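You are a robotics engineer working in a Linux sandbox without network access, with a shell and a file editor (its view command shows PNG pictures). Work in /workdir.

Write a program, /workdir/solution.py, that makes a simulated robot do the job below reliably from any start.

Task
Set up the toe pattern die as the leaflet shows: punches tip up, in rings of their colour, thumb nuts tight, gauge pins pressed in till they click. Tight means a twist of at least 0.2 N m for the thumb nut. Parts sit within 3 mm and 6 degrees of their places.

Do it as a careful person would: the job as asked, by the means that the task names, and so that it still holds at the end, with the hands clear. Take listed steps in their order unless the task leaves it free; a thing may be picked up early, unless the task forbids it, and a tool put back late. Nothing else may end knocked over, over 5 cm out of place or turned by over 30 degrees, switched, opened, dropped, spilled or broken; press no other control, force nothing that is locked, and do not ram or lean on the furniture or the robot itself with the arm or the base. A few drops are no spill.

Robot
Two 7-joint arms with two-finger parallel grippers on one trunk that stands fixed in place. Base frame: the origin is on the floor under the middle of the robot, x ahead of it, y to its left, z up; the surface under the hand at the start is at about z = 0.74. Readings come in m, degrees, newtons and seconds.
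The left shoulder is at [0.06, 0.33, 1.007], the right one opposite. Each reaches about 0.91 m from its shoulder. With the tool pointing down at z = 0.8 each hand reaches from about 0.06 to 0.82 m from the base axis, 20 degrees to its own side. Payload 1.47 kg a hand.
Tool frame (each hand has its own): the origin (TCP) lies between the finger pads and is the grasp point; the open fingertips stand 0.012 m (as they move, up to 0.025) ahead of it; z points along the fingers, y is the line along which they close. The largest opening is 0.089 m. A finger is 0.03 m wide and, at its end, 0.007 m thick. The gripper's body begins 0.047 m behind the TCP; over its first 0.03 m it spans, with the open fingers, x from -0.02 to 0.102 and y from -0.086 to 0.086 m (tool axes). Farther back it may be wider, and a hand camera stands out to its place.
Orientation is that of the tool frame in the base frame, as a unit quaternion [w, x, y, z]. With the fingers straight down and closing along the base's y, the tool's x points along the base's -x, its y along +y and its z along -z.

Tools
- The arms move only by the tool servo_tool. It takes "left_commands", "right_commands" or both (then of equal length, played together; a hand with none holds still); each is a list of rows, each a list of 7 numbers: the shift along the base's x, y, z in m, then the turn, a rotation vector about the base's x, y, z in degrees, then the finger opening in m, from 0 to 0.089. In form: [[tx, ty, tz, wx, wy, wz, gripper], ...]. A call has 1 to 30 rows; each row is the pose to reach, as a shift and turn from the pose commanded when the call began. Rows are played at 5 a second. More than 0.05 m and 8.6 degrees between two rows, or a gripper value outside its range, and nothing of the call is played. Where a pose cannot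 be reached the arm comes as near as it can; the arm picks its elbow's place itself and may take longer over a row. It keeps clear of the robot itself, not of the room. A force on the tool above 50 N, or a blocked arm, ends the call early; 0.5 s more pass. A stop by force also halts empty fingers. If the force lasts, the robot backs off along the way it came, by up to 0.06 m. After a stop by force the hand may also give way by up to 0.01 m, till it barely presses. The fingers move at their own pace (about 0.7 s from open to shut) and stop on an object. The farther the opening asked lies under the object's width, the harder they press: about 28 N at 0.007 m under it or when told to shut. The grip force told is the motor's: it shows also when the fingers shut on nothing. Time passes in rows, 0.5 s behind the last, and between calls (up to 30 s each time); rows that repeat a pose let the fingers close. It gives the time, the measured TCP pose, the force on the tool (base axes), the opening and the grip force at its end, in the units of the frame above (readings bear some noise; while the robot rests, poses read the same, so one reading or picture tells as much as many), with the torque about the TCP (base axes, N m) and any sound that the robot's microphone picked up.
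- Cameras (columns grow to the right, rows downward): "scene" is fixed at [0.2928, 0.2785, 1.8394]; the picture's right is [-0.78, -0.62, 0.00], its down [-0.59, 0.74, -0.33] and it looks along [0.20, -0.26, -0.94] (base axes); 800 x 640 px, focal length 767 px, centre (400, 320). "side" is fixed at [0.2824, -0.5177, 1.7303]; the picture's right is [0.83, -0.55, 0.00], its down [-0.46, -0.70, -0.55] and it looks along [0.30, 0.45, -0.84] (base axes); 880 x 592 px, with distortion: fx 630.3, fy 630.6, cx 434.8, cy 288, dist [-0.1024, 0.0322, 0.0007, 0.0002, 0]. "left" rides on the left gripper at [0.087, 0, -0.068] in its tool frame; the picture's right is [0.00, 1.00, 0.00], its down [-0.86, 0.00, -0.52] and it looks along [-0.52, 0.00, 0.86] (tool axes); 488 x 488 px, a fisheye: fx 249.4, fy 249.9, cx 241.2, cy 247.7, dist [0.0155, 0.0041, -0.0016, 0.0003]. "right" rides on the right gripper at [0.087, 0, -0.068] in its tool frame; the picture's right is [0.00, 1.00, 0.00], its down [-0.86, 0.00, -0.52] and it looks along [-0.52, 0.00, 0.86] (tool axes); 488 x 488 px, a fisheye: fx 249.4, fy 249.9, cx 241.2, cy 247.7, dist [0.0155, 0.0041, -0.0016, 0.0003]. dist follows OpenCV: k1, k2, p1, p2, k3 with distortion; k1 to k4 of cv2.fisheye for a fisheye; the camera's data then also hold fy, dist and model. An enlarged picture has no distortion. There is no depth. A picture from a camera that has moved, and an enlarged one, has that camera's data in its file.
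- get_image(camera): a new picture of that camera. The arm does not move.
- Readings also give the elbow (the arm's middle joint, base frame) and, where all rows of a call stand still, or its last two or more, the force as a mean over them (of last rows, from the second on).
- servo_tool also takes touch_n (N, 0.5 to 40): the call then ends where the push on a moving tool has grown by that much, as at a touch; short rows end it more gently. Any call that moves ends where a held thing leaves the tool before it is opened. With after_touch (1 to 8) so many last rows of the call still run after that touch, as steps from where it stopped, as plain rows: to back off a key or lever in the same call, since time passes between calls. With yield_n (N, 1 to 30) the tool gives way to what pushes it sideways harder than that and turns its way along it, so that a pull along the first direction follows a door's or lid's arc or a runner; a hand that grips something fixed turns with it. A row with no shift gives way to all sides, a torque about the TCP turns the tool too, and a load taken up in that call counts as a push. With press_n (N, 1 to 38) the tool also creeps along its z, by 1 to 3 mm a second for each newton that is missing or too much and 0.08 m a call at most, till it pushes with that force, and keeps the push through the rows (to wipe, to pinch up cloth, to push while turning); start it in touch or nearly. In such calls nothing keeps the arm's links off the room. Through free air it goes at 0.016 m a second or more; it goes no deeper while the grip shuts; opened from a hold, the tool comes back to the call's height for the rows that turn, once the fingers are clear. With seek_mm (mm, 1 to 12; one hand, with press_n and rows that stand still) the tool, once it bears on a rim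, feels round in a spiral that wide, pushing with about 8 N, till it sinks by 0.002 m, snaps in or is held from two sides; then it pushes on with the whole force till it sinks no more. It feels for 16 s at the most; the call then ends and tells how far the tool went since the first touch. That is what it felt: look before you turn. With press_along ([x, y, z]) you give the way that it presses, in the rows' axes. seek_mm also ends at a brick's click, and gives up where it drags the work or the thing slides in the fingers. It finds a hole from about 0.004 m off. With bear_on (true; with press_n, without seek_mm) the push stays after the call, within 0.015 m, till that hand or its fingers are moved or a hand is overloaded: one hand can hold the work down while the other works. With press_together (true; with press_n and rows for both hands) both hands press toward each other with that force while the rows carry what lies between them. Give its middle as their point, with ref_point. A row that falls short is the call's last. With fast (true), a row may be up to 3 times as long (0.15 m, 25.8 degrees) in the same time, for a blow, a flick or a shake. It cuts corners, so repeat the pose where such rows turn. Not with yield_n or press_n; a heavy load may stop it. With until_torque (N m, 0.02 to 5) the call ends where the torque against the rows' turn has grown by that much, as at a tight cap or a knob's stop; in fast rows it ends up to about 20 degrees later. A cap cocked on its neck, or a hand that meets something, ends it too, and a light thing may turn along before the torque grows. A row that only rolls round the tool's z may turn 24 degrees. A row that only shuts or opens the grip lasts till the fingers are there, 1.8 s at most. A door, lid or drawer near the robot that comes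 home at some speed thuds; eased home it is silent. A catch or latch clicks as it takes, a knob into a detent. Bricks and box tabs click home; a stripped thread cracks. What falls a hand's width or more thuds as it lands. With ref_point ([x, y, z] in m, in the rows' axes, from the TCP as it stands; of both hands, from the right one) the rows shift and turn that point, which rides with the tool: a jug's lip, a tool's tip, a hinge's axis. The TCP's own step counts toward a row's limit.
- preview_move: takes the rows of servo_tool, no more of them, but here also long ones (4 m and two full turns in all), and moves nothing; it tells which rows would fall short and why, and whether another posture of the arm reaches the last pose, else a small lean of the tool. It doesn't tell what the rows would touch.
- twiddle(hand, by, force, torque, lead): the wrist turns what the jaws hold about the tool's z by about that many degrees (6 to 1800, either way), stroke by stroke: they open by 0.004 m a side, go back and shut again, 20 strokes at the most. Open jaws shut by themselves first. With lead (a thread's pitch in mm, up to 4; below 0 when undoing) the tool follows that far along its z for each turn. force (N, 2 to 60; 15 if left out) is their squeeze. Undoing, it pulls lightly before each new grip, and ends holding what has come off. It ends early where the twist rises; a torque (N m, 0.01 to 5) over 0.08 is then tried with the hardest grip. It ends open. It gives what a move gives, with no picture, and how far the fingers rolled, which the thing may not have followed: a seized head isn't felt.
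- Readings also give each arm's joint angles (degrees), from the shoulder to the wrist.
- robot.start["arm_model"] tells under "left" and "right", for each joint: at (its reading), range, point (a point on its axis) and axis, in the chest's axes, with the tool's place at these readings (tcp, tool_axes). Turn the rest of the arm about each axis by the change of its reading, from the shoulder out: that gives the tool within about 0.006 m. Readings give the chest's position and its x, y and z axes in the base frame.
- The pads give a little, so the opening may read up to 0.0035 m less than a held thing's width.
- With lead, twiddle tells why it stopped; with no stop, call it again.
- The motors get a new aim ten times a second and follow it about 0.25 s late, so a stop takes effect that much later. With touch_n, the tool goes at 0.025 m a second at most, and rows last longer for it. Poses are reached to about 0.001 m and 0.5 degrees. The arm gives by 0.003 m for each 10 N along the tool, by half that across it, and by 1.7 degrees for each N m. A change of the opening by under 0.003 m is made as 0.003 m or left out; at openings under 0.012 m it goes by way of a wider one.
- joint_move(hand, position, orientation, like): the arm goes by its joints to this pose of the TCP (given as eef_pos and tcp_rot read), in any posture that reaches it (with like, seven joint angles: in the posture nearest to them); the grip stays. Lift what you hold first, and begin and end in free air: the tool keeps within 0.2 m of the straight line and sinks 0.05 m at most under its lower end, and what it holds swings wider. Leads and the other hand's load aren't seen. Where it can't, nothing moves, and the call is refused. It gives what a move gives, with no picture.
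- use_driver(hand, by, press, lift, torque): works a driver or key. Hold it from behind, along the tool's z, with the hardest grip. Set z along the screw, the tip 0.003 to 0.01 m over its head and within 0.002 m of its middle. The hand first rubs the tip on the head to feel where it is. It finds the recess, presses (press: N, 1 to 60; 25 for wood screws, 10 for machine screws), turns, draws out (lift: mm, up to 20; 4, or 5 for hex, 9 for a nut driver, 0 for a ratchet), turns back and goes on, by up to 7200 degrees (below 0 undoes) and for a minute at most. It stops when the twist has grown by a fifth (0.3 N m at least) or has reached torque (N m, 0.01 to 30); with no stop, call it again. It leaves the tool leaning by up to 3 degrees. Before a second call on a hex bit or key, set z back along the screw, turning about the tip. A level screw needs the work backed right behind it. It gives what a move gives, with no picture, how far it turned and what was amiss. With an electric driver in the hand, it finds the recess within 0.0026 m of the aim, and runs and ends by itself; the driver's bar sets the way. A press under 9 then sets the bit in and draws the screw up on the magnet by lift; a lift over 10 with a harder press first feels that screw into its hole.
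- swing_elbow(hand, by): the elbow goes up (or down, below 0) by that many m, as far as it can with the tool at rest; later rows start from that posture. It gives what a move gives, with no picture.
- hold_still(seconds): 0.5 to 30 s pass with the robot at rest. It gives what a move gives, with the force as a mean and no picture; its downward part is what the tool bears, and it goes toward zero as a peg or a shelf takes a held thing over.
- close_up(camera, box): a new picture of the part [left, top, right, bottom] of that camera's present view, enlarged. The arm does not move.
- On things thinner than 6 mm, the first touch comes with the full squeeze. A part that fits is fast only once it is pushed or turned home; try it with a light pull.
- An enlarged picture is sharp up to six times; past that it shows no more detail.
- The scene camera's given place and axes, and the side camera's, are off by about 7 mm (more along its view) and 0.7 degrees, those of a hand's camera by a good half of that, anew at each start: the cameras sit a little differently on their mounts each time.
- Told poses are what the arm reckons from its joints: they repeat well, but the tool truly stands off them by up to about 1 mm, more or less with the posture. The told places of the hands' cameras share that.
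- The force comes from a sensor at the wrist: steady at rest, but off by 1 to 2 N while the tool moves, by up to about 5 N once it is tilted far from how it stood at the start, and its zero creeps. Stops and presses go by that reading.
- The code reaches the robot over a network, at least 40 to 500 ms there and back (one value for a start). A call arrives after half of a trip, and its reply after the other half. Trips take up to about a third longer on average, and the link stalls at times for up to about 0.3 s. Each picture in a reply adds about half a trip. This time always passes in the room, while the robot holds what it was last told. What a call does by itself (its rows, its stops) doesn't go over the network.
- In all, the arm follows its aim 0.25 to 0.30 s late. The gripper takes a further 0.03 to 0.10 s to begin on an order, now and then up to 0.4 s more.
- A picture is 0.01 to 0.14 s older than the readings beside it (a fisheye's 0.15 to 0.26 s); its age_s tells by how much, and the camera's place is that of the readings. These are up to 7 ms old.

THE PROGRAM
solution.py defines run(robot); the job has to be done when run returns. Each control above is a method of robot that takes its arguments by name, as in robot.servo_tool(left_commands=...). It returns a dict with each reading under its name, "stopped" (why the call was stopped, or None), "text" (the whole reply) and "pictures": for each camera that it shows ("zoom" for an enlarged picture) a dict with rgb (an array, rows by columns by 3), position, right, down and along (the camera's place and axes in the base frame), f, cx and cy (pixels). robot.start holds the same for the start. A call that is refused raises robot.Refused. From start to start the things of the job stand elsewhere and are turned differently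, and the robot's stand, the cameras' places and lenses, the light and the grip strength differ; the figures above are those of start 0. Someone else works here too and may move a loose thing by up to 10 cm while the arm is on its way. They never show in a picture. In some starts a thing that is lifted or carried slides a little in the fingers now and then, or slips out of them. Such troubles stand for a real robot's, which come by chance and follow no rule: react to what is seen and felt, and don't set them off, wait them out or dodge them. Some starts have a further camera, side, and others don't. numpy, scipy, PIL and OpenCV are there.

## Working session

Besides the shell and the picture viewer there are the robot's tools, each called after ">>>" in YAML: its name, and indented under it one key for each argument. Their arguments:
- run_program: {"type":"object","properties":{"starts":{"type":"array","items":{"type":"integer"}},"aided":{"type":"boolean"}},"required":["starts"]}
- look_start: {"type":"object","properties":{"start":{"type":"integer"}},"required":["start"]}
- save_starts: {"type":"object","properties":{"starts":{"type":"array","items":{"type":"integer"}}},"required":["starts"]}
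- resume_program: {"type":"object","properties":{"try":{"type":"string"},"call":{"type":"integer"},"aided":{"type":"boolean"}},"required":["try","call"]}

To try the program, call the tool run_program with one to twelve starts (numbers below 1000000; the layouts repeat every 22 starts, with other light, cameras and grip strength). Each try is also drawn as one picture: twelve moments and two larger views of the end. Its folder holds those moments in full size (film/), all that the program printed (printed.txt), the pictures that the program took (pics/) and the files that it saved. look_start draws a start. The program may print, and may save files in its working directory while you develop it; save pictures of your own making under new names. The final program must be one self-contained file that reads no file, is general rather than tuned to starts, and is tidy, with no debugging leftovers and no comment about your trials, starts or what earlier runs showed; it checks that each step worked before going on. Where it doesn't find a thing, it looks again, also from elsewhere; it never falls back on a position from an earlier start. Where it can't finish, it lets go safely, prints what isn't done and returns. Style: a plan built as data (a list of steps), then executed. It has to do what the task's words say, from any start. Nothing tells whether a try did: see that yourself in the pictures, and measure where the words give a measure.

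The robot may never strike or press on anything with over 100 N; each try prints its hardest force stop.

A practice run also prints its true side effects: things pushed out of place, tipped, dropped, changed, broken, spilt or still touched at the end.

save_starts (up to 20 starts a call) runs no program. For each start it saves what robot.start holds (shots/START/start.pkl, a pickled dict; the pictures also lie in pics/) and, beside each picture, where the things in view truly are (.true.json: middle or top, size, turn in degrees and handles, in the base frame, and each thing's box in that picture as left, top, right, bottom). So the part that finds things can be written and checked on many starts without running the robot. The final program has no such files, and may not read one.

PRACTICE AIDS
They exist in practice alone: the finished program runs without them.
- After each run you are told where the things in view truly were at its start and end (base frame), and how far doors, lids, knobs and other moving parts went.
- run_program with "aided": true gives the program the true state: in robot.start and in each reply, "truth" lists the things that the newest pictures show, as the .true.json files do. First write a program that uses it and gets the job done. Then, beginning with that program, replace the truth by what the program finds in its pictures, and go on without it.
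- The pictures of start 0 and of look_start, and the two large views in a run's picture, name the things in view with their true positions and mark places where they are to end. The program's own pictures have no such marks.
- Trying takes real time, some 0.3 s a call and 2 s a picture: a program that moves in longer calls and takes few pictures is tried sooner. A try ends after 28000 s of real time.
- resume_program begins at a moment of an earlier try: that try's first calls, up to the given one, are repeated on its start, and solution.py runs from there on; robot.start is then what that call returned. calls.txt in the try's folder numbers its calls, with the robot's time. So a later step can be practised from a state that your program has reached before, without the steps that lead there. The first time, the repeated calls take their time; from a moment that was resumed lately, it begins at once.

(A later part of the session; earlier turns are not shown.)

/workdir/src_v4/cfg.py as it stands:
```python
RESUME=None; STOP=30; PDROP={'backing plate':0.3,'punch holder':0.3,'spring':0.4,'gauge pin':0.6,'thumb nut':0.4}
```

```bash
cd /workdir; ls; cat build.sh; wc -l src/*.py; cat src/cfg.py; cat src/p1_geometry.py src/p2_vision.py
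```

```text
build.sh
lib_dev.py
mont.py
pics
runs
shots
solution.py
src
src_v1
src_v2
src_v3
src_v4
start0
tmp
#!/bin/bash
# usage: build.sh [extra dev files...]
cd /workdir; for f in src/p[1-9]_*.py "$@"; do cat $f; done > solution.py; python3 -m pyflakes solution.py 2>/dev/null; python3 -c "import ast;ast.parse(open('solution.py').read())"
    57 src/base0.py
     1 src/cfg.py
    81 src/dev.py
    77 src/devrun.py
   273 src/p1_geometry.py
   323 src/p2_vision.py
   256 src/p3_arm.py
   263 src/p4_bench.py
    77 src/p4_search.py
   230 src/p5_planner.py
   398 src/p6_job.py
    19 src/p7_main.py
    11 src/probe1.py
  2066 total
RESUME=None; STOP=30
"""Sets up the toe pattern die as its leaflet shows.

Lengths are in millimetres and angles in degrees; poses are 4 x 4 matrices in the base frame.
Every thing has its origin in the middle of its underside, with z up.
"""
import re
from collections import namedtuple
from contextlib import suppress
from functools import cached_property, lru_cache
from itertools import cycle, product

import cv2
import numpy as np
from scipy.ndimage import maximum_filter1d
from scipy.optimize import least_squares
from scipy.spatial.transform import Rotation


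# ---------------------------------------------------------------- poses

def rigid(rotation, position):
    pose = np.eye(4)
    pose[:3, :3], pose[:3, 3] = rotation, position
    return pose


def at(x=0.0, y=0.0, z=0.0, yaw=0.0):
    c, s = np.cos(np.radians(yaw)), np.sin(np.radians(yaw))
    return rigid([[c, -s, 0], [s, c, 0], [0, 0, 1]], (x, y, z))


def motion(step):
    """The pose made of a shift step[:3] and a rotation vector step[3:]."""
    return rigid(cv2.Rodrigues(np.radians(np.asarray(step[3:], float)))[0], step[:3])


def inverse(pose):
    return rigid(pose[:3, :3].T, -pose[:3, :3].T @ pose[:3, 3])


def apply(pose, points):
    return np.asarray(points, float) @ pose[:3, :3].T + pose[:3, 3]


def shifted(pose, shift):
    return rigid(pose[:3, :3], pose[:3, 3] + shift)


def raised(pose, height):
    return shifted(pose, (0, 0, height))


def yaw_of(pose):
    """How far a thing is turned on the bench. Things that lie tilted are kept with their y axis level."""
    return np.degrees(np.arctan2(-pose[..., 0, 1], pose[..., 1, 1]))


def heading_of(tool):
    return wrapped(yaw_of(tool) + 180)


def tilt_of(pose):
    return np.degrees(np.arccos(np.clip(pose[..., 2, 2], -1, 1)))


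def wrapped(angle):
    return (angle + 180) % 360 - 180


def apart(a, b):
    """The level distance between two poses."""
    return np.hypot(*(a[:2, 3] - b[:2, 3]))


def tipped(tilt):
    return motion((0, 0, 0, 0, tilt, 0))


UPRIGHT, LYING, FLIPPED = 0, 90, 180


def stance_of(pose):
    return 90 * round(tilt_of(pose) / 90)


def tool_pose(position, heading, lean=0.0, roll=0.0):
    """Heading is the bearing of the hand's camera; lean swings the fingers toward that side."""
    return at(*position, heading) @ tipped(-lean) @ motion((0, 0, 0, 180 + roll, 0, 0))


def attitude_of(tool):
    """Heading, lean and roll of a tool pose."""
    return Rotation.from_matrix(tool[:3, :3] * (1, -1, -1)).as_euler("ZYX", degrees=True) * (1, -1, 1)


# ---------------------------------------------------------------- shapes

def circle(x, y, z, radius, count=24):
    """Points and tangents of a level circle."""
    angle = (np.arange(count) + 0.5) * 2 * np.pi / count
    out = np.column_stack([np.cos(angle), np.sin(angle), np.zeros(count)])
    return (x, y, z) + radius * out, np.cross((0, 0, 1), out)


def line(start, end, count):
    along = np.subtract(end, start, dtype=float)
    return np.linspace(start, end, count), np.tile(along / np.linalg.norm(along), (count, 1))


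def joined(curves):
    return np.vstack([c[0] for c in curves]), np.vstack([c[1] for c in curves])


def box_distance(points, low, high):
    outside = np.maximum(low - points, points - high)
    return np.linalg.norm(np.maximum(outside, 0), axis=-1) + np.minimum(outside.max(-1), 0)


class Slab:
    """A flat box, long along its y, with circles (x, y, radius) on its top. Dim sides merge with its shadow."""

    def __init__(self, width, length, height, circles=(), dim_sides=False):
        self.width, self.length, self.height, self.circles = width, length, height, circles
        self.dim_sides = dim_sides
        self.low = np.array([-width / 2, -length / 2, 0])
        self.high = np.array([width / 2, length / 2, height])
        self.bearings = np.array(list(product(np.linspace(5 - width / 2, width / 2 - 5, 5),
                                              np.linspace(5 - length / 2, length / 2 - 5, 17), [0])))

    def outline(self, eye):
        """Points and tangents of the edges that show from eye."""
        curves = [circle(x, y, self.height, radius, 16) for x, y, radius in self.circles]
        for axis, side in product((0, 1), (-1, 1)):
            ends = np.zeros((2, 3))
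            ends[:, axis] = side * self.high[axis]
            ends[:, 1 - axis] = 8 - self.high[1 - axis], self.high[1 - axis] - 8
            count, tall = 20 + int(self.high[1 - axis] / 5), self.height > 10
            side_shows = side * eye[axis] > self.high[axis] and not self.dim_sides
            if side_shows:
                curves.append(line(*ends, count // 4 if tall else count))
            if tall or not side_shows:
                curves.append(line(*(ends + (0, 0, self.height)), count))
        return joined(curves)

    def distance(self, points):
        return box_distance(points, self.low, self.high)


class Turned:
    """A round thing with a profile of corners (z, radius) from its foot up, and circles (z, radius) on its ends."""

    def __init__(self, profile, circles):
        self.height, self.radius = np.max(profile, axis=0)
        self.corners, self.circles = np.array([(0, 0), *profile, (self.height, 0)], float), circles
        self.sides = np.diff(self.corners, axis=0)
        self.width, self.waist = 2 * self.radius, [z for z, radius in profile if radius == self.radius]
        self.low = np.array([-self.radius, -self.radius, 0])
        self.high = np.array([self.radius, self.radius, self.height])
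        along = np.linspace(2, self.height - 2, 12)
        self.bearings = np.array([(0, 0, 0), (0, 0, self.height), *zip(np.interp(along, *self.corners.T), 0 * along, along)])

    def outline(self, eye):
        """Points and tangents of the edges that show from eye."""
        away = max(np.hypot(eye[0], eye[1]), 1e-6)
        toward = np.array([eye[0], eye[1], 0]) / away
        across = np.cross((0, 0, 1), toward)
        curves = [circle(0, 0, z, radius, 32) for z, radius in self.circles
                  if (eye[2] > self.height if z else eye[2] < 0)]
        for (z, radius), below, above in zip(self.corners[1:], self.sides, self.sides[1:]):
            points, tangents = circle(0, 0, z, radius, 32)
            out = away * (points @ toward) / radius - radius
            facing = [rise * out > flare * (eye[2] - z) for rise, flare in (below, above)]
            curves.append((points[facing[0] != facing[1]], tangents[facing[0] != facing[1]]))
            rise, flare = above
            k = (radius + (eye[2] - z) * flare / rise) / away if rise > 1.5 else 1
            for side in (-1, 1) if abs(k) < 1 else ():
                out = k * toward + side * np.sqrt(1 - k * k) * across
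                curves.append(line(radius * out + (0, 0, z), (radius + flare) * out + (0, 0, z + rise), 3 + int(rise / 2)))
        points, tangents = joined(curves)
        way = eye - points
        way /= np.linalg.norm(way, axis=1, keepdims=True)
        shown = self.distance(points[:, None] + np.arange(1, 25)[:, None] * way[:, None]).min(1) > -0.4
        return points[shown], tangents[shown]

    def distance(self, points):
        away, z = np.hypot(points[..., 0], points[..., 1]), points[..., 2]
        offsets = np.stack([z, away], -1)[..., None, :] - self.corners[:-1]
        along = np.clip((offsets * self.sides).sum(-1) / (self.sides ** 2).sum(-1), 0, 1)
        distance = np.linalg.norm(offsets - along[..., None] * self.sides, axis=-1).min(-1)
        return np.where(away < np.interp(z, *self.corners.T), -distance, distance)


class Stand:
    """The leaflet on its tent-shaped stand; the origin is the middle of its front foot."""

    low, high = np.array([0, -210, 0]), np.array([290, 210, 262])

    def outline(self, _):
        corners = [(0, -210, 0), (0, 210, 0), (145, 210, 262), (145, -210, 262)]
        return joined([line(corners[k - 1], corners[k], 50) for k in range(4)])

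    def distance(self, points):
        x, y, z = points.T
        return np.maximum(0.875 * (abs(x - 145) - 145) + 0.484 * z, abs(y) - 210)


def punch_shape(tip):
    return Turned([(0, 3.3), (0.8, 4), (33, 4), (38, tip), (40, tip)], [(40, tip), (40, tip - 0.45)])


# ---------------------------------------------------------------- the parts and the plan

TABLE = 740.0
PITCH = 1.25
TWIST, TIGHT = 0.32, 0.22
STUDS = [(0, 82), (0, -82)]
GAUGE_HOLES = [(55, 45), (55, -45)]
RINGS = {"large punch": [(0, 0)],
         "medium punch": [(19, 0), (-19, 0), (0, 38), (0, -38)],
         "small punch": [(0, 57), (0, -57), (14, 20), (14, -20), (-14, 20), (-14, -20)]}
PATTERN = [place for places in RINGS.values() for place in places]
SLOTS = list(product((-40, 0, 40), (-80, -40, 0, 40, 80)))
SLOT_FLOOR = 5.0
STUD_LINE = at(-7.5, 0, 20)

SHAPES = {
    "die": Slab(135, 250, 20, [(x - 7.5, y, 4.1) for x, y in GAUGE_HOLES]),
    "stud": Turned([(0, 5), (43, 5), (43, 4), (56, 4), (57, 3)], [(57, 3)]),
    "lug": Slab(28, 26, 12),
    "rack": Slab(240, 170, 6.5),
    "rail": Slab(240, 14, 20),
    "block": Slab(120, 200, 18, dim_sides=True),
    "leaflet": Stand(),
    "backing plate": Slab(56, 196, 4, [(x, y, 5.5) for x, y in STUDS]),
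    "punch holder": Slab(56, 196, 18, [(x, y, 5.5) for x, y in STUDS]
                         + [(x, y, radius) for x, y in PATTERN for radius in (4.3, 7.35)]),
    "stripper plate": Slab(56, 196, 6, [(x, y, 5.5) for x, y in STUDS] + [(x, y, 4.8) for x, y in PATTERN]),
    "large punch": punch_shape(3.42),
    "medium punch": punch_shape(2.45),
    "small punch": punch_shape(1.5),
    "spring": Turned([(0, 10.5), (16, 10.5)], [(16, 10.5), (16, 5.6), (0, 10.5), (0, 5.6)]),
    "thumb nut": Turned([(0, 9), (7.8, 9), (7.8, 14.3), (15.8, 14.3), (18, 13.7)],
                        [(18, 13.7), (18, 4.3), (0, 9), (0, 4.3)]),
    "gauge pin": Turned([(0, 3.7), (0.4, 4), (39.5, 4), (39.5, 7), (61, 7), (63, 5.5)], [(63, 5.5)]),
}
PLATES = {"stripper plate": "red", "backing plate": "dark", "punch holder": "light"}
STANDING_IN_BLOCK = (*RINGS, "gauge pin")
LYING_LOOSE = ("spring", "thumb nut")

# bite: how far below its top the fingertips take a part; guide: the thing that its place is measured from;
# the heights of its foot over the die: seat at the end, rest when let down, drop at most when let go,
# mouth where it starts to go in; push: the force with which it is pushed in before it is let go.
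Handling = namedtuple("Handling", "bite guide seat rest drop mouth push", defaults=[0])
HANDLING = {
    "backing plate": Handling(8, "die", 0, 0, 9, 57),
    "punch holder": Handling(15, "die", 4, 4, 10, 57),
    **{kind: Handling(17, "punch holder", 4, 4, 15, 22) for kind in RINGS},
    "spring": Handling(12, "die", 22, 22, 38, 57),
    "stripper plate": Handling(11, "die", 38, 38, 40, 57),
    "thumb nut": Handling(11, "die", 44, 52, 52, 57),
    "gauge pin": Handling(18, "die", -12.5, -12.5, -5, 0, push=19),
}

Step = namedtuple("Step", "kind place finish", defaults=[None])
PLAN = [
    Step("backing plate", (0, 0)),
    Step("punch holder", (0, 0)),
    *[Step(kind, place) for kind, places in RINGS.items() for place in places],
    *[Step("spring", place) for place in STUDS],
    Step("stripper plate", (0, 0)),
    *[Step("thumb nut", place, "screw_tight") for place in STUDS],
    *[Step("gauge pin", place, "press_home") for place in GAUGE_HOLES],
]

# ---------------------------------------------------------------- the hand's shape

def finger_length(gap):
    """How far the fingertips stand ahead of the TCP."""
    return np.interp(gap, (0, 8, 20, 40, 56, 70, 89), (24.4, 25.1, 25.5, 24.2, 22.2, 18.8, 12.4))


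def hand_boxes(gap):
    """The gripper as boxes (low corner, high corner) in the tool frame; the last three are its camera and wrist."""
    tip, inner = finger_length(gap), gap / 2
    finger = [((-12, inner, tip - 3), (12, inner + 7, tip)),
              ((-15, inner, tip - 38), (15, inner + 7, tip - 3)),
              ((-6, inner + 7, tip - 38), (6, inner + 11, tip - 9)),
              ((-16, inner, tip - 52), (16, inner + 18, tip - 38)),
              ((-19, inner / 2, -77), (19, min(inner + 42, 86), tip - 52))]
    mirrored = [((a[0], -b[1], a[2]), (b[0], -a[1], b[2])) for a, b in finger]
    rest = [((-21, -55, -77), (21, 55, -47)), ((-39, -55, -160), (39, 55, -77)),
            ((70, -17, -88), (104, 17, -50)), ((30, -10, -150), (100, 10, -88)),
            ((-48, -48, -300), (48, 48, -160))]
    return np.array(finger + mirrored + rest, float)


def box_points(low, high, spacing):
    """Points spread over a box's faces."""
    axes = [np.linspace(a, b, 2 + int((b - a) / spacing)) for a, b in zip(low, high)]
    grid = np.stack(np.meshgrid(*axes), -1).reshape(-1, 3)
    return grid[((grid == low) | (grid == high)).any(1)]


# ---------------------------------------------------------------- pictures

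class View:
    """A picture with its camera. Screens are boxes (pose, low, high) that hide what lies behind them."""

    def __init__(self, picture, correction=np.eye(4), screens=()):
        self.picture, self.screens = picture, list(screens)
        self.rgb = picture["rgb"].astype(np.float32)
        u, _, v = np.linalg.svd(np.column_stack([picture[axis] for axis in ("right", "down", "along")]))
        self.told = rigid(u @ v, 1000 * np.asarray(picture["position"]))
        self.pose = self.told @ correction
        self.size = np.array(self.rgb.shape[1::-1])

    def pixels(self, local):
        """Array coordinates of points given in the camera's frame."""
        lens = self.picture
        x, y, z = np.moveaxis(local, -1, 0)
        if lens.get("model") == "fisheye":
            r = np.hypot(x, y) + 1e-9
            angle = np.arctan2(r, z)
            scale = angle * np.polyval([*lens["dist"][::-1], 1], angle ** 2) / r
            u, v = x * scale, y * scale
        else:
            u, v = x / np.maximum(z, 1), y / np.maximum(z, 1)
            if "dist" in lens:
                k1, k2, p1, p2, k3 = lens["dist"]
                r2 = np.minimum(u * u + v * v, 1.5)
                scale = np.polyval([k3, k2, k1, 1], r2)
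                u, v = (u * scale + 2 * p1 * u * v + p2 * (r2 + 2 * u * u),
                        v * scale + 2 * p2 * u * v + p1 * (r2 + 2 * v * v))
        return np.stack([u * lens["f"] + lens["cx"], v * lens.get("fy", lens["f"]) + lens["cy"]], -1) - 0.5

    def project(self, points):
        return self.pixels(apply(inverse(self.pose), points))

    def pixel_size(self, point):
        return np.linalg.norm(point - self.pose[:3, 3]) / self.picture["f"]

    def sees(self, points):
        pixels = self.project(points)
        seen = ((pixels > 3) & (pixels < self.size - 4)).all(-1)
        if self.picture.get("model") == "fisheye":
            seen &= np.linalg.norm(pixels - self.size / 2, axis=-1) < self.size.min() / 2
        for pose, low, high in self.screens:
            eye = apply(inverse(pose), self.pose[:3, 3])
            way = apply(inverse(pose), points) - eye + 1e-9
            a, b = (low - eye) / way, (high - eye) / way
            enter, leave = np.minimum(a, b).max(-1), np.maximum(a, b).min(-1)
            seen &= ~((enter < leave) & (enter > 0) & (enter < 0.995))
        return seen

    def colours(self, points):
        return sample(self.rgb, self.project(points))

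    def trace(self, points, tangents):
        """Where a curve lies in the picture, and its normals there."""
        pixels = self.project(points)
        along = self.project(points + 0.05 * tangents) - pixels
        along /= np.linalg.norm(along, axis=1, keepdims=True) + 1e-12
        return pixels, along[:, ::-1] * (-1, 1)

    def edges(self, pixels, normals, reach):
        """The offset of the strongest edge within reach along each normal; NaN where there is none."""
        steps = np.arange(-reach - 2.5, reach + 2.75, 0.5)
        across = pixels[:, None] + steps[:, None] * normals[:, None]
        sideways = (normals[:, ::-1] * (-1, 1))[:, None]
        profile = sum(sample(self.rgb, across + k * sideways) for k in (-1, 0, 1)) / 3
        slope = np.linalg.norm(cv2.filter2D(profile, -1, np.array([[-1, -3, -4, 0, 4, 3, 1]]) / 13), axis=-1)
        row, peak = np.arange(len(pixels)), slope[:, 5:-5].argmax(1) + 5
        a, b, c = (slope[row, peak + k] for k in (-1, 0, 1))
        offset = steps[peak] + 0.25 * (a - c) / np.minimum(a - 2 * b + c, -1e-6)
        return np.where((b >= a) & (b >= c) & (b > 2.5), offset, np.nan)

    @cached_property
    def grain(self):
        """The picture's structure tensor, which tells for any direction how clearly an edge runs in it."""
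        smooth = cv2.GaussianBlur(np.sqrt(self.rgb + 8), None, 0.8)
        du, dv = (cv2.Sobel(smooth, -1, *axis) / 8 for axis in ((1, 0), (0, 1)))
        tensor = np.dstack([(a * b).sum(-1) for a, b in ((du, du), (du, dv), (dv, dv))])
        return cv2.GaussianBlur(tensor / (tensor[..., :1] + tensor[..., 2:] + 0.01), None, 1.0)


def sample(image, pixels):
    flat = np.asarray(pixels, np.float32).reshape(-1, 2)
    grid = np.pad(flat, ((0, -len(flat) % 1024), (0, 0))).reshape(-1, 1024, 2)
    values = cv2.remap(image, grid, None, cv2.INTER_LINEAR, borderMode=cv2.BORDER_REPLICATE)
    return values.reshape(-1, *image.shape[2:])[:len(flat)].reshape(*pixels.shape[:-1], *image.shape[2:])


def shown_outline(view, shape, pose):
    """The part of a shape's outline that the view shows, in the shape's own frame."""
    points, tangents = shape.outline(apply(inverse(pose), view.pose[:3, 3]))
    seen = view.sees(apply(pose, points))
    return points[seen], tangents[seen]


def alignment(grain, pixels, normals):
    """For each pixel, from 1 where an edge runs square to its normal to -1 where one runs along it."""
    u, v = normals.T
    return (sample(grain, pixels) * np.column_stack([u * u - v * v, 4 * u * v, v * v - u * u])).sum(-1)


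def clarity(view, shape, pose):
    """How clearly edges run along the two less clear quarters of an outline. Grain and lettering give about 0."""
    points, tangents = shown_outline(view, shape, pose)
    if len(points) < 12:
        return 0.0
    pixels, normals = view.trace(apply(pose, points), tangents @ pose[:3, :3].T)
    scores, offsets = alignment(view.grain, pixels, normals), pixels - pixels.mean(0)
    quarters = (offsets @ np.linalg.svd(offsets, full_matrices=False)[2].T > 0) @ (1, 2)
    return np.mean(sorted(scores[quarters == k].mean() for k in set(quarters))[:2]) * min(len(points) / 50, 1)


def pivot(shape, pose):
    """A level frame in the middle of a shape's top."""
    return at(*apply(pose, (0, 0, shape.high[2])), yaw_of(pose))


def nudged(shape, pose, step):
    """The pose of a shape moved by a step (as in motion) in the frame of its pivot."""
    return pivot(shape, pose) @ motion(step) @ inverse(pivot(shape, pose)) @ pose


def snap(views, shape, pose, spans):
    """Of a grid of steps within spans, the one that best lays the outline on edges, and its spacing in pixels."""
    top, pixel = pivot(shape, pose), views[0].pixel_size(pose[:3, 3])
    lever = np.radians(np.linalg.norm(shape.high))
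    extent = np.array(spans, float) * (1, 1, 1, lever, lever, lever)
    spacing = 1.5 * pixel
    while np.prod(2 * np.ceil(extent / spacing) + 1) > 5000:
        spacing *= 1.15
    grid = np.array(list(product(*(np.linspace(-span, span, 2 * int(n) + 1)
                                   for span, n in zip(spans, np.ceil(extent / spacing))))))
    turns = Rotation.from_rotvec(grid[:, 3:], degrees=True).as_matrix().transpose(0, 2, 1)
    score, blur = -1e-9 * abs(grid).sum(1), max(1.0, 0.5 * spacing / pixel)
    for view in views:
        points, tangents = (a[::1 + len(a) // 200] for a in shown_outline(view, shape, pose))
        if len(points) >= 12:
            pixels = view.project(apply(top, apply(inverse(top) @ pose, points) @ turns + grid[:, None, :3]))
            _, normals = view.trace(apply(pose, points), tangents @ pose[:3, :3].T)
            smooth = cv2.GaussianBlur(np.sqrt(view.rgb + 8), None, blur)
            slope = np.linalg.norm(sample(smooth, pixels + blur * normals) - sample(smooth, pixels - blur * normals), axis=-1)
            score += (slope / (slope + 0.8)).mean(1)
    return grid[score.argmax()], spacing / pixel


def misses(view, shape, guess, step, reach):
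    """How far the view's edges lie off the outline at guess moved by step, and how the outline moves with the step."""
    pose = nudged(shape, guess, step)
    points, tangents = shown_outline(view, shape, pose)
    if len(points) < 12:
        return np.zeros((0, 7))
    pixels, normals = view.trace(apply(pose, points), tangents @ pose[:3, :3].T)
    slopes = [((view.project(apply(nudged(shape, guess, step + 0.01 * unit), points)) - pixels) * normals).sum(1) / 0.01
              for unit in np.eye(6)]
    return np.column_stack([np.nan_to_num(view.edges(pixels, normals, reach), nan=1e3), *slopes])


Fit = namedtuple("Fit", "pose support shown")


def fit(views, shape, guess, doubts, *searches):
    """The pose near guess that lays the shape's outline on the edges in the views.

    Doubts are the likely errors of guess, and each search the spans within which the shape is first sought,
    both as steps. Support is the share of the outline in sight that lies on an edge, shown the count of its points.
    """
    step, spacing = np.zeros(6), 2.0
    for spans in searches:
        change, spacing = snap(views, shape, nudged(shape, guess, step), spans)
        step = step + change
    stiffness = (np.array(doubts, float) + 1e-3) ** -2
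    pixel = views[0].pixel_size(guess[:3, 3])
    for reach in (max(3.0, 1.5 * spacing), max(2.0, 0.7 * spacing), 2.0, 1.5):
        rows = np.vstack([misses(view, shape, guess, step, reach) for view in views])
        if not len(rows):
            return Fit(guess, 0.0, 0)
        miss, slopes, change = rows[:, 0], rows[:, 1:], np.zeros(6)
        noise = len(rows) * (0.04 ** 2 + (0.012 / pixel) ** 2)
        for _ in range(10):
            weight = 1 / (1 + ((miss - slopes @ change) / max(0.35, reach / 5)) ** 2) / noise
            change = np.linalg.solve(slopes.T * weight @ slopes + np.diag(stiffness),
                                     slopes.T * weight @ miss - stiffness * step)
        step = step + change
    return Fit(nudged(shape, guess, step), (abs(miss - slopes @ change) < 0.6 + 0.08 / pixel).mean(), len(rows))


def calibration(views, shape, guess):
    """How a hand's camera sits off its told place, and the pose of a slab on the bench that its views show.

    Also gives how many of the views bear them out.
    """
    corners = [(x, y, shape.height) for x in (-60, 60) for y in (-115, 0, 115)]
    likely = np.array([5, 5, 9, 0.6, 0.6, 0.6, 20, 20, 0.05, 0.1, 0.1, 1])

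    def offsets(steps):
        points = apply(guess @ motion(steps[6:]), corners)
        return np.concatenate([(view.pixels(apply(inverse(view.told @ motion(steps[:6])), points)) - seen).ravel()
                               * 2 * support ** 6 for view, seen, support in sightings] + [steps / likely])

    steps = np.zeros(12)
    for span in (18, 6):
        sightings = []
        for view in views:
            view.pose = view.told @ motion(steps[:6])
            found = fit([view], shape, guess @ motion(steps[6:]), (10, 10, 5, 1, 1, 2),
                        (span, span, 0, 0, 0, 2), (span / 2, span / 2, span, 0, 0, 0))
            sightings.append((view, view.project(apply(found.pose, corners)), found.support))
        steps = least_squares(offsets, steps).x
    return motion(steps[:6]), guess @ motion(steps[6:]), sum(support > 0.8 for _, _, support in sightings)


# ---------------------------------------------------------------- finding things on the bench

CELL = 2.0
BENCH = np.stack(np.meshgrid(np.arange(170, 1050, CELL), np.arange(-750, 700, CELL), indexing="ij"), -1)


def cell_of(points):
    """The rows and columns of the bench's cells under the points."""
    cells = np.clip(np.round((points[..., :2] - BENCH[0, 0]) / CELL), 0, np.array(BENCH.shape[:2]) - 1).astype(int)
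    return cells[..., 0], cells[..., 1]


def ramp(value, low, high):
    return np.clip((value - low) / (high - low), 0, 1)


def hues(rgb):
    """How much each colour, given relative to the bench's grey, looks like each material."""
    r, g, b = np.moveaxis(rgb, -1, 0)
    total = r + g + b + 0.15
    warm, red, yellow = (r - b) / total, (r - g) / total, (np.minimum(r, g) - b) / total
    plain = 1 - ramp(rgb.max(-1) - rgb.min(-1), 0.15, 0.3)
    return {"blue": ramp(-warm, 0.08, 0.16) * ramp(total, 0.9, 1.3),
            "red": ramp(red, 0.2, 0.3) * (1 - ramp(yellow, 0.08, 0.14)),
            "wood": ramp(warm, 0.06, 0.12) * (1 - ramp(red, 0.2, 0.3)) * (1 - ramp(yellow, 0.16, 0.22)),
            "yellow": ramp(yellow, 0.13, 0.2) * ramp(red, -0.05, 0.0),
            "green": ramp(-red, 0.1, 0.2) * ramp(g - b, 0.0, 0.1),
            "dark": (1 - ramp(total, 1.6, 2.4)) * plain,
            "light": ramp(total, 1.5, 4.5) * plain}


class TopView:
    """Whole pictures laid together onto the level plane at height z."""

    def __init__(self, views, z):
        points = np.dstack([BENCH, np.full(BENCH.shape[:2], z)])
        layers, weights = [], []
        for view in views:
            seen = view.sees(points[::2, ::2]).repeat(2, 0).repeat(2, 1)[:len(points), :points.shape[1]]
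            rgb = view.colours(points)
            middle = seen & (BENCH[..., 0] < 750) & (abs(BENCH[..., 1]) < 500)
            layers.append(hues(rgb / (np.median(rgb[middle], axis=0) + 1) if middle.any() else rgb))
            weights.append(seen * (500 / np.linalg.norm(points - view.pose[:3, 3], axis=-1)) ** 6)
        total = sum(weights)
        self.hue = {name: sum(layer[name] * weight for layer, weight in zip(layers, weights)) / (total + 1e-9)
                    for name in layers[0]}
        self.hue["light"][total == 0] = 0.5

    def slabs(self, shape, hue, z, allowed):
        """The likeliest poses for a slab of that hue whose middle lies in the allowed cells."""
        half = int((np.hypot(shape.width, shape.length) / 2 + 12) / CELL)
        cells = np.dstack([*np.mgrid[-half:half + 1, -half:half + 1] * CELL, np.zeros((2 * half + 1,) * 2)])
        yaws, scores = range(-90, 90, 5), []
        for yaw in yaws:
            local = apply(at(yaw=-yaw), cells)
            out = (abs(local[..., :2]) - shape.high[:2]).max(-1)
            holes = np.zeros(out.shape, bool)
            for x, y, radius in shape.circles:
                holes |= np.hypot(local[..., 0] - x, local[..., 1] - y) < min(radius, 5.5)
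            face, around = (out < 0) & ~holes, (out > 2) & (out < 12)
            kernel = face / face.sum() - around / around.sum()
            if hue == "light":
                kernel = 0.5 * kernel + 2 * (face / face.sum() - holes / holes.sum())
            scores.append(cv2.filter2D(self.hue[hue].astype(np.float32), -1, kernel.astype(np.float32)))
        score, turn = np.max(scores, 0) * allowed, np.argmax(scores, 0)
        poses = []
        while len(poses) < 3 and score.max() > 0.25:
            cell = np.unravel_index(score.argmax(), score.shape)
            poses.append(at(*BENCH[cell], z, yaws[turn[cell]]))
            score[np.linalg.norm(BENCH - BENCH[cell], axis=-1) < 30] = 0
        return poses

    def spots(self, hue, allowed):
        """The middles (x, y) of the small patches of that hue, the largest first."""
        mask = cv2.morphologyEx((self.hue[hue] > 0.4).astype(np.uint8), cv2.MORPH_CLOSE, np.ones((3, 3)))
        _, _, stats, middles = cv2.connectedComponentsWithStats(mask)
        found = [(area, BENCH[int(row + 0.5), int(column + 0.5)])
                 for (_, _, width, height, area), (column, row) in zip(stats[1:], middles[1:])
                 if area * CELL ** 2 > 60 and max(width, height) * CELL < 75 and allowed[int(row), int(column)]]
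        return [place for _, place in sorted(found, key=lambda item: -item[0])]
```

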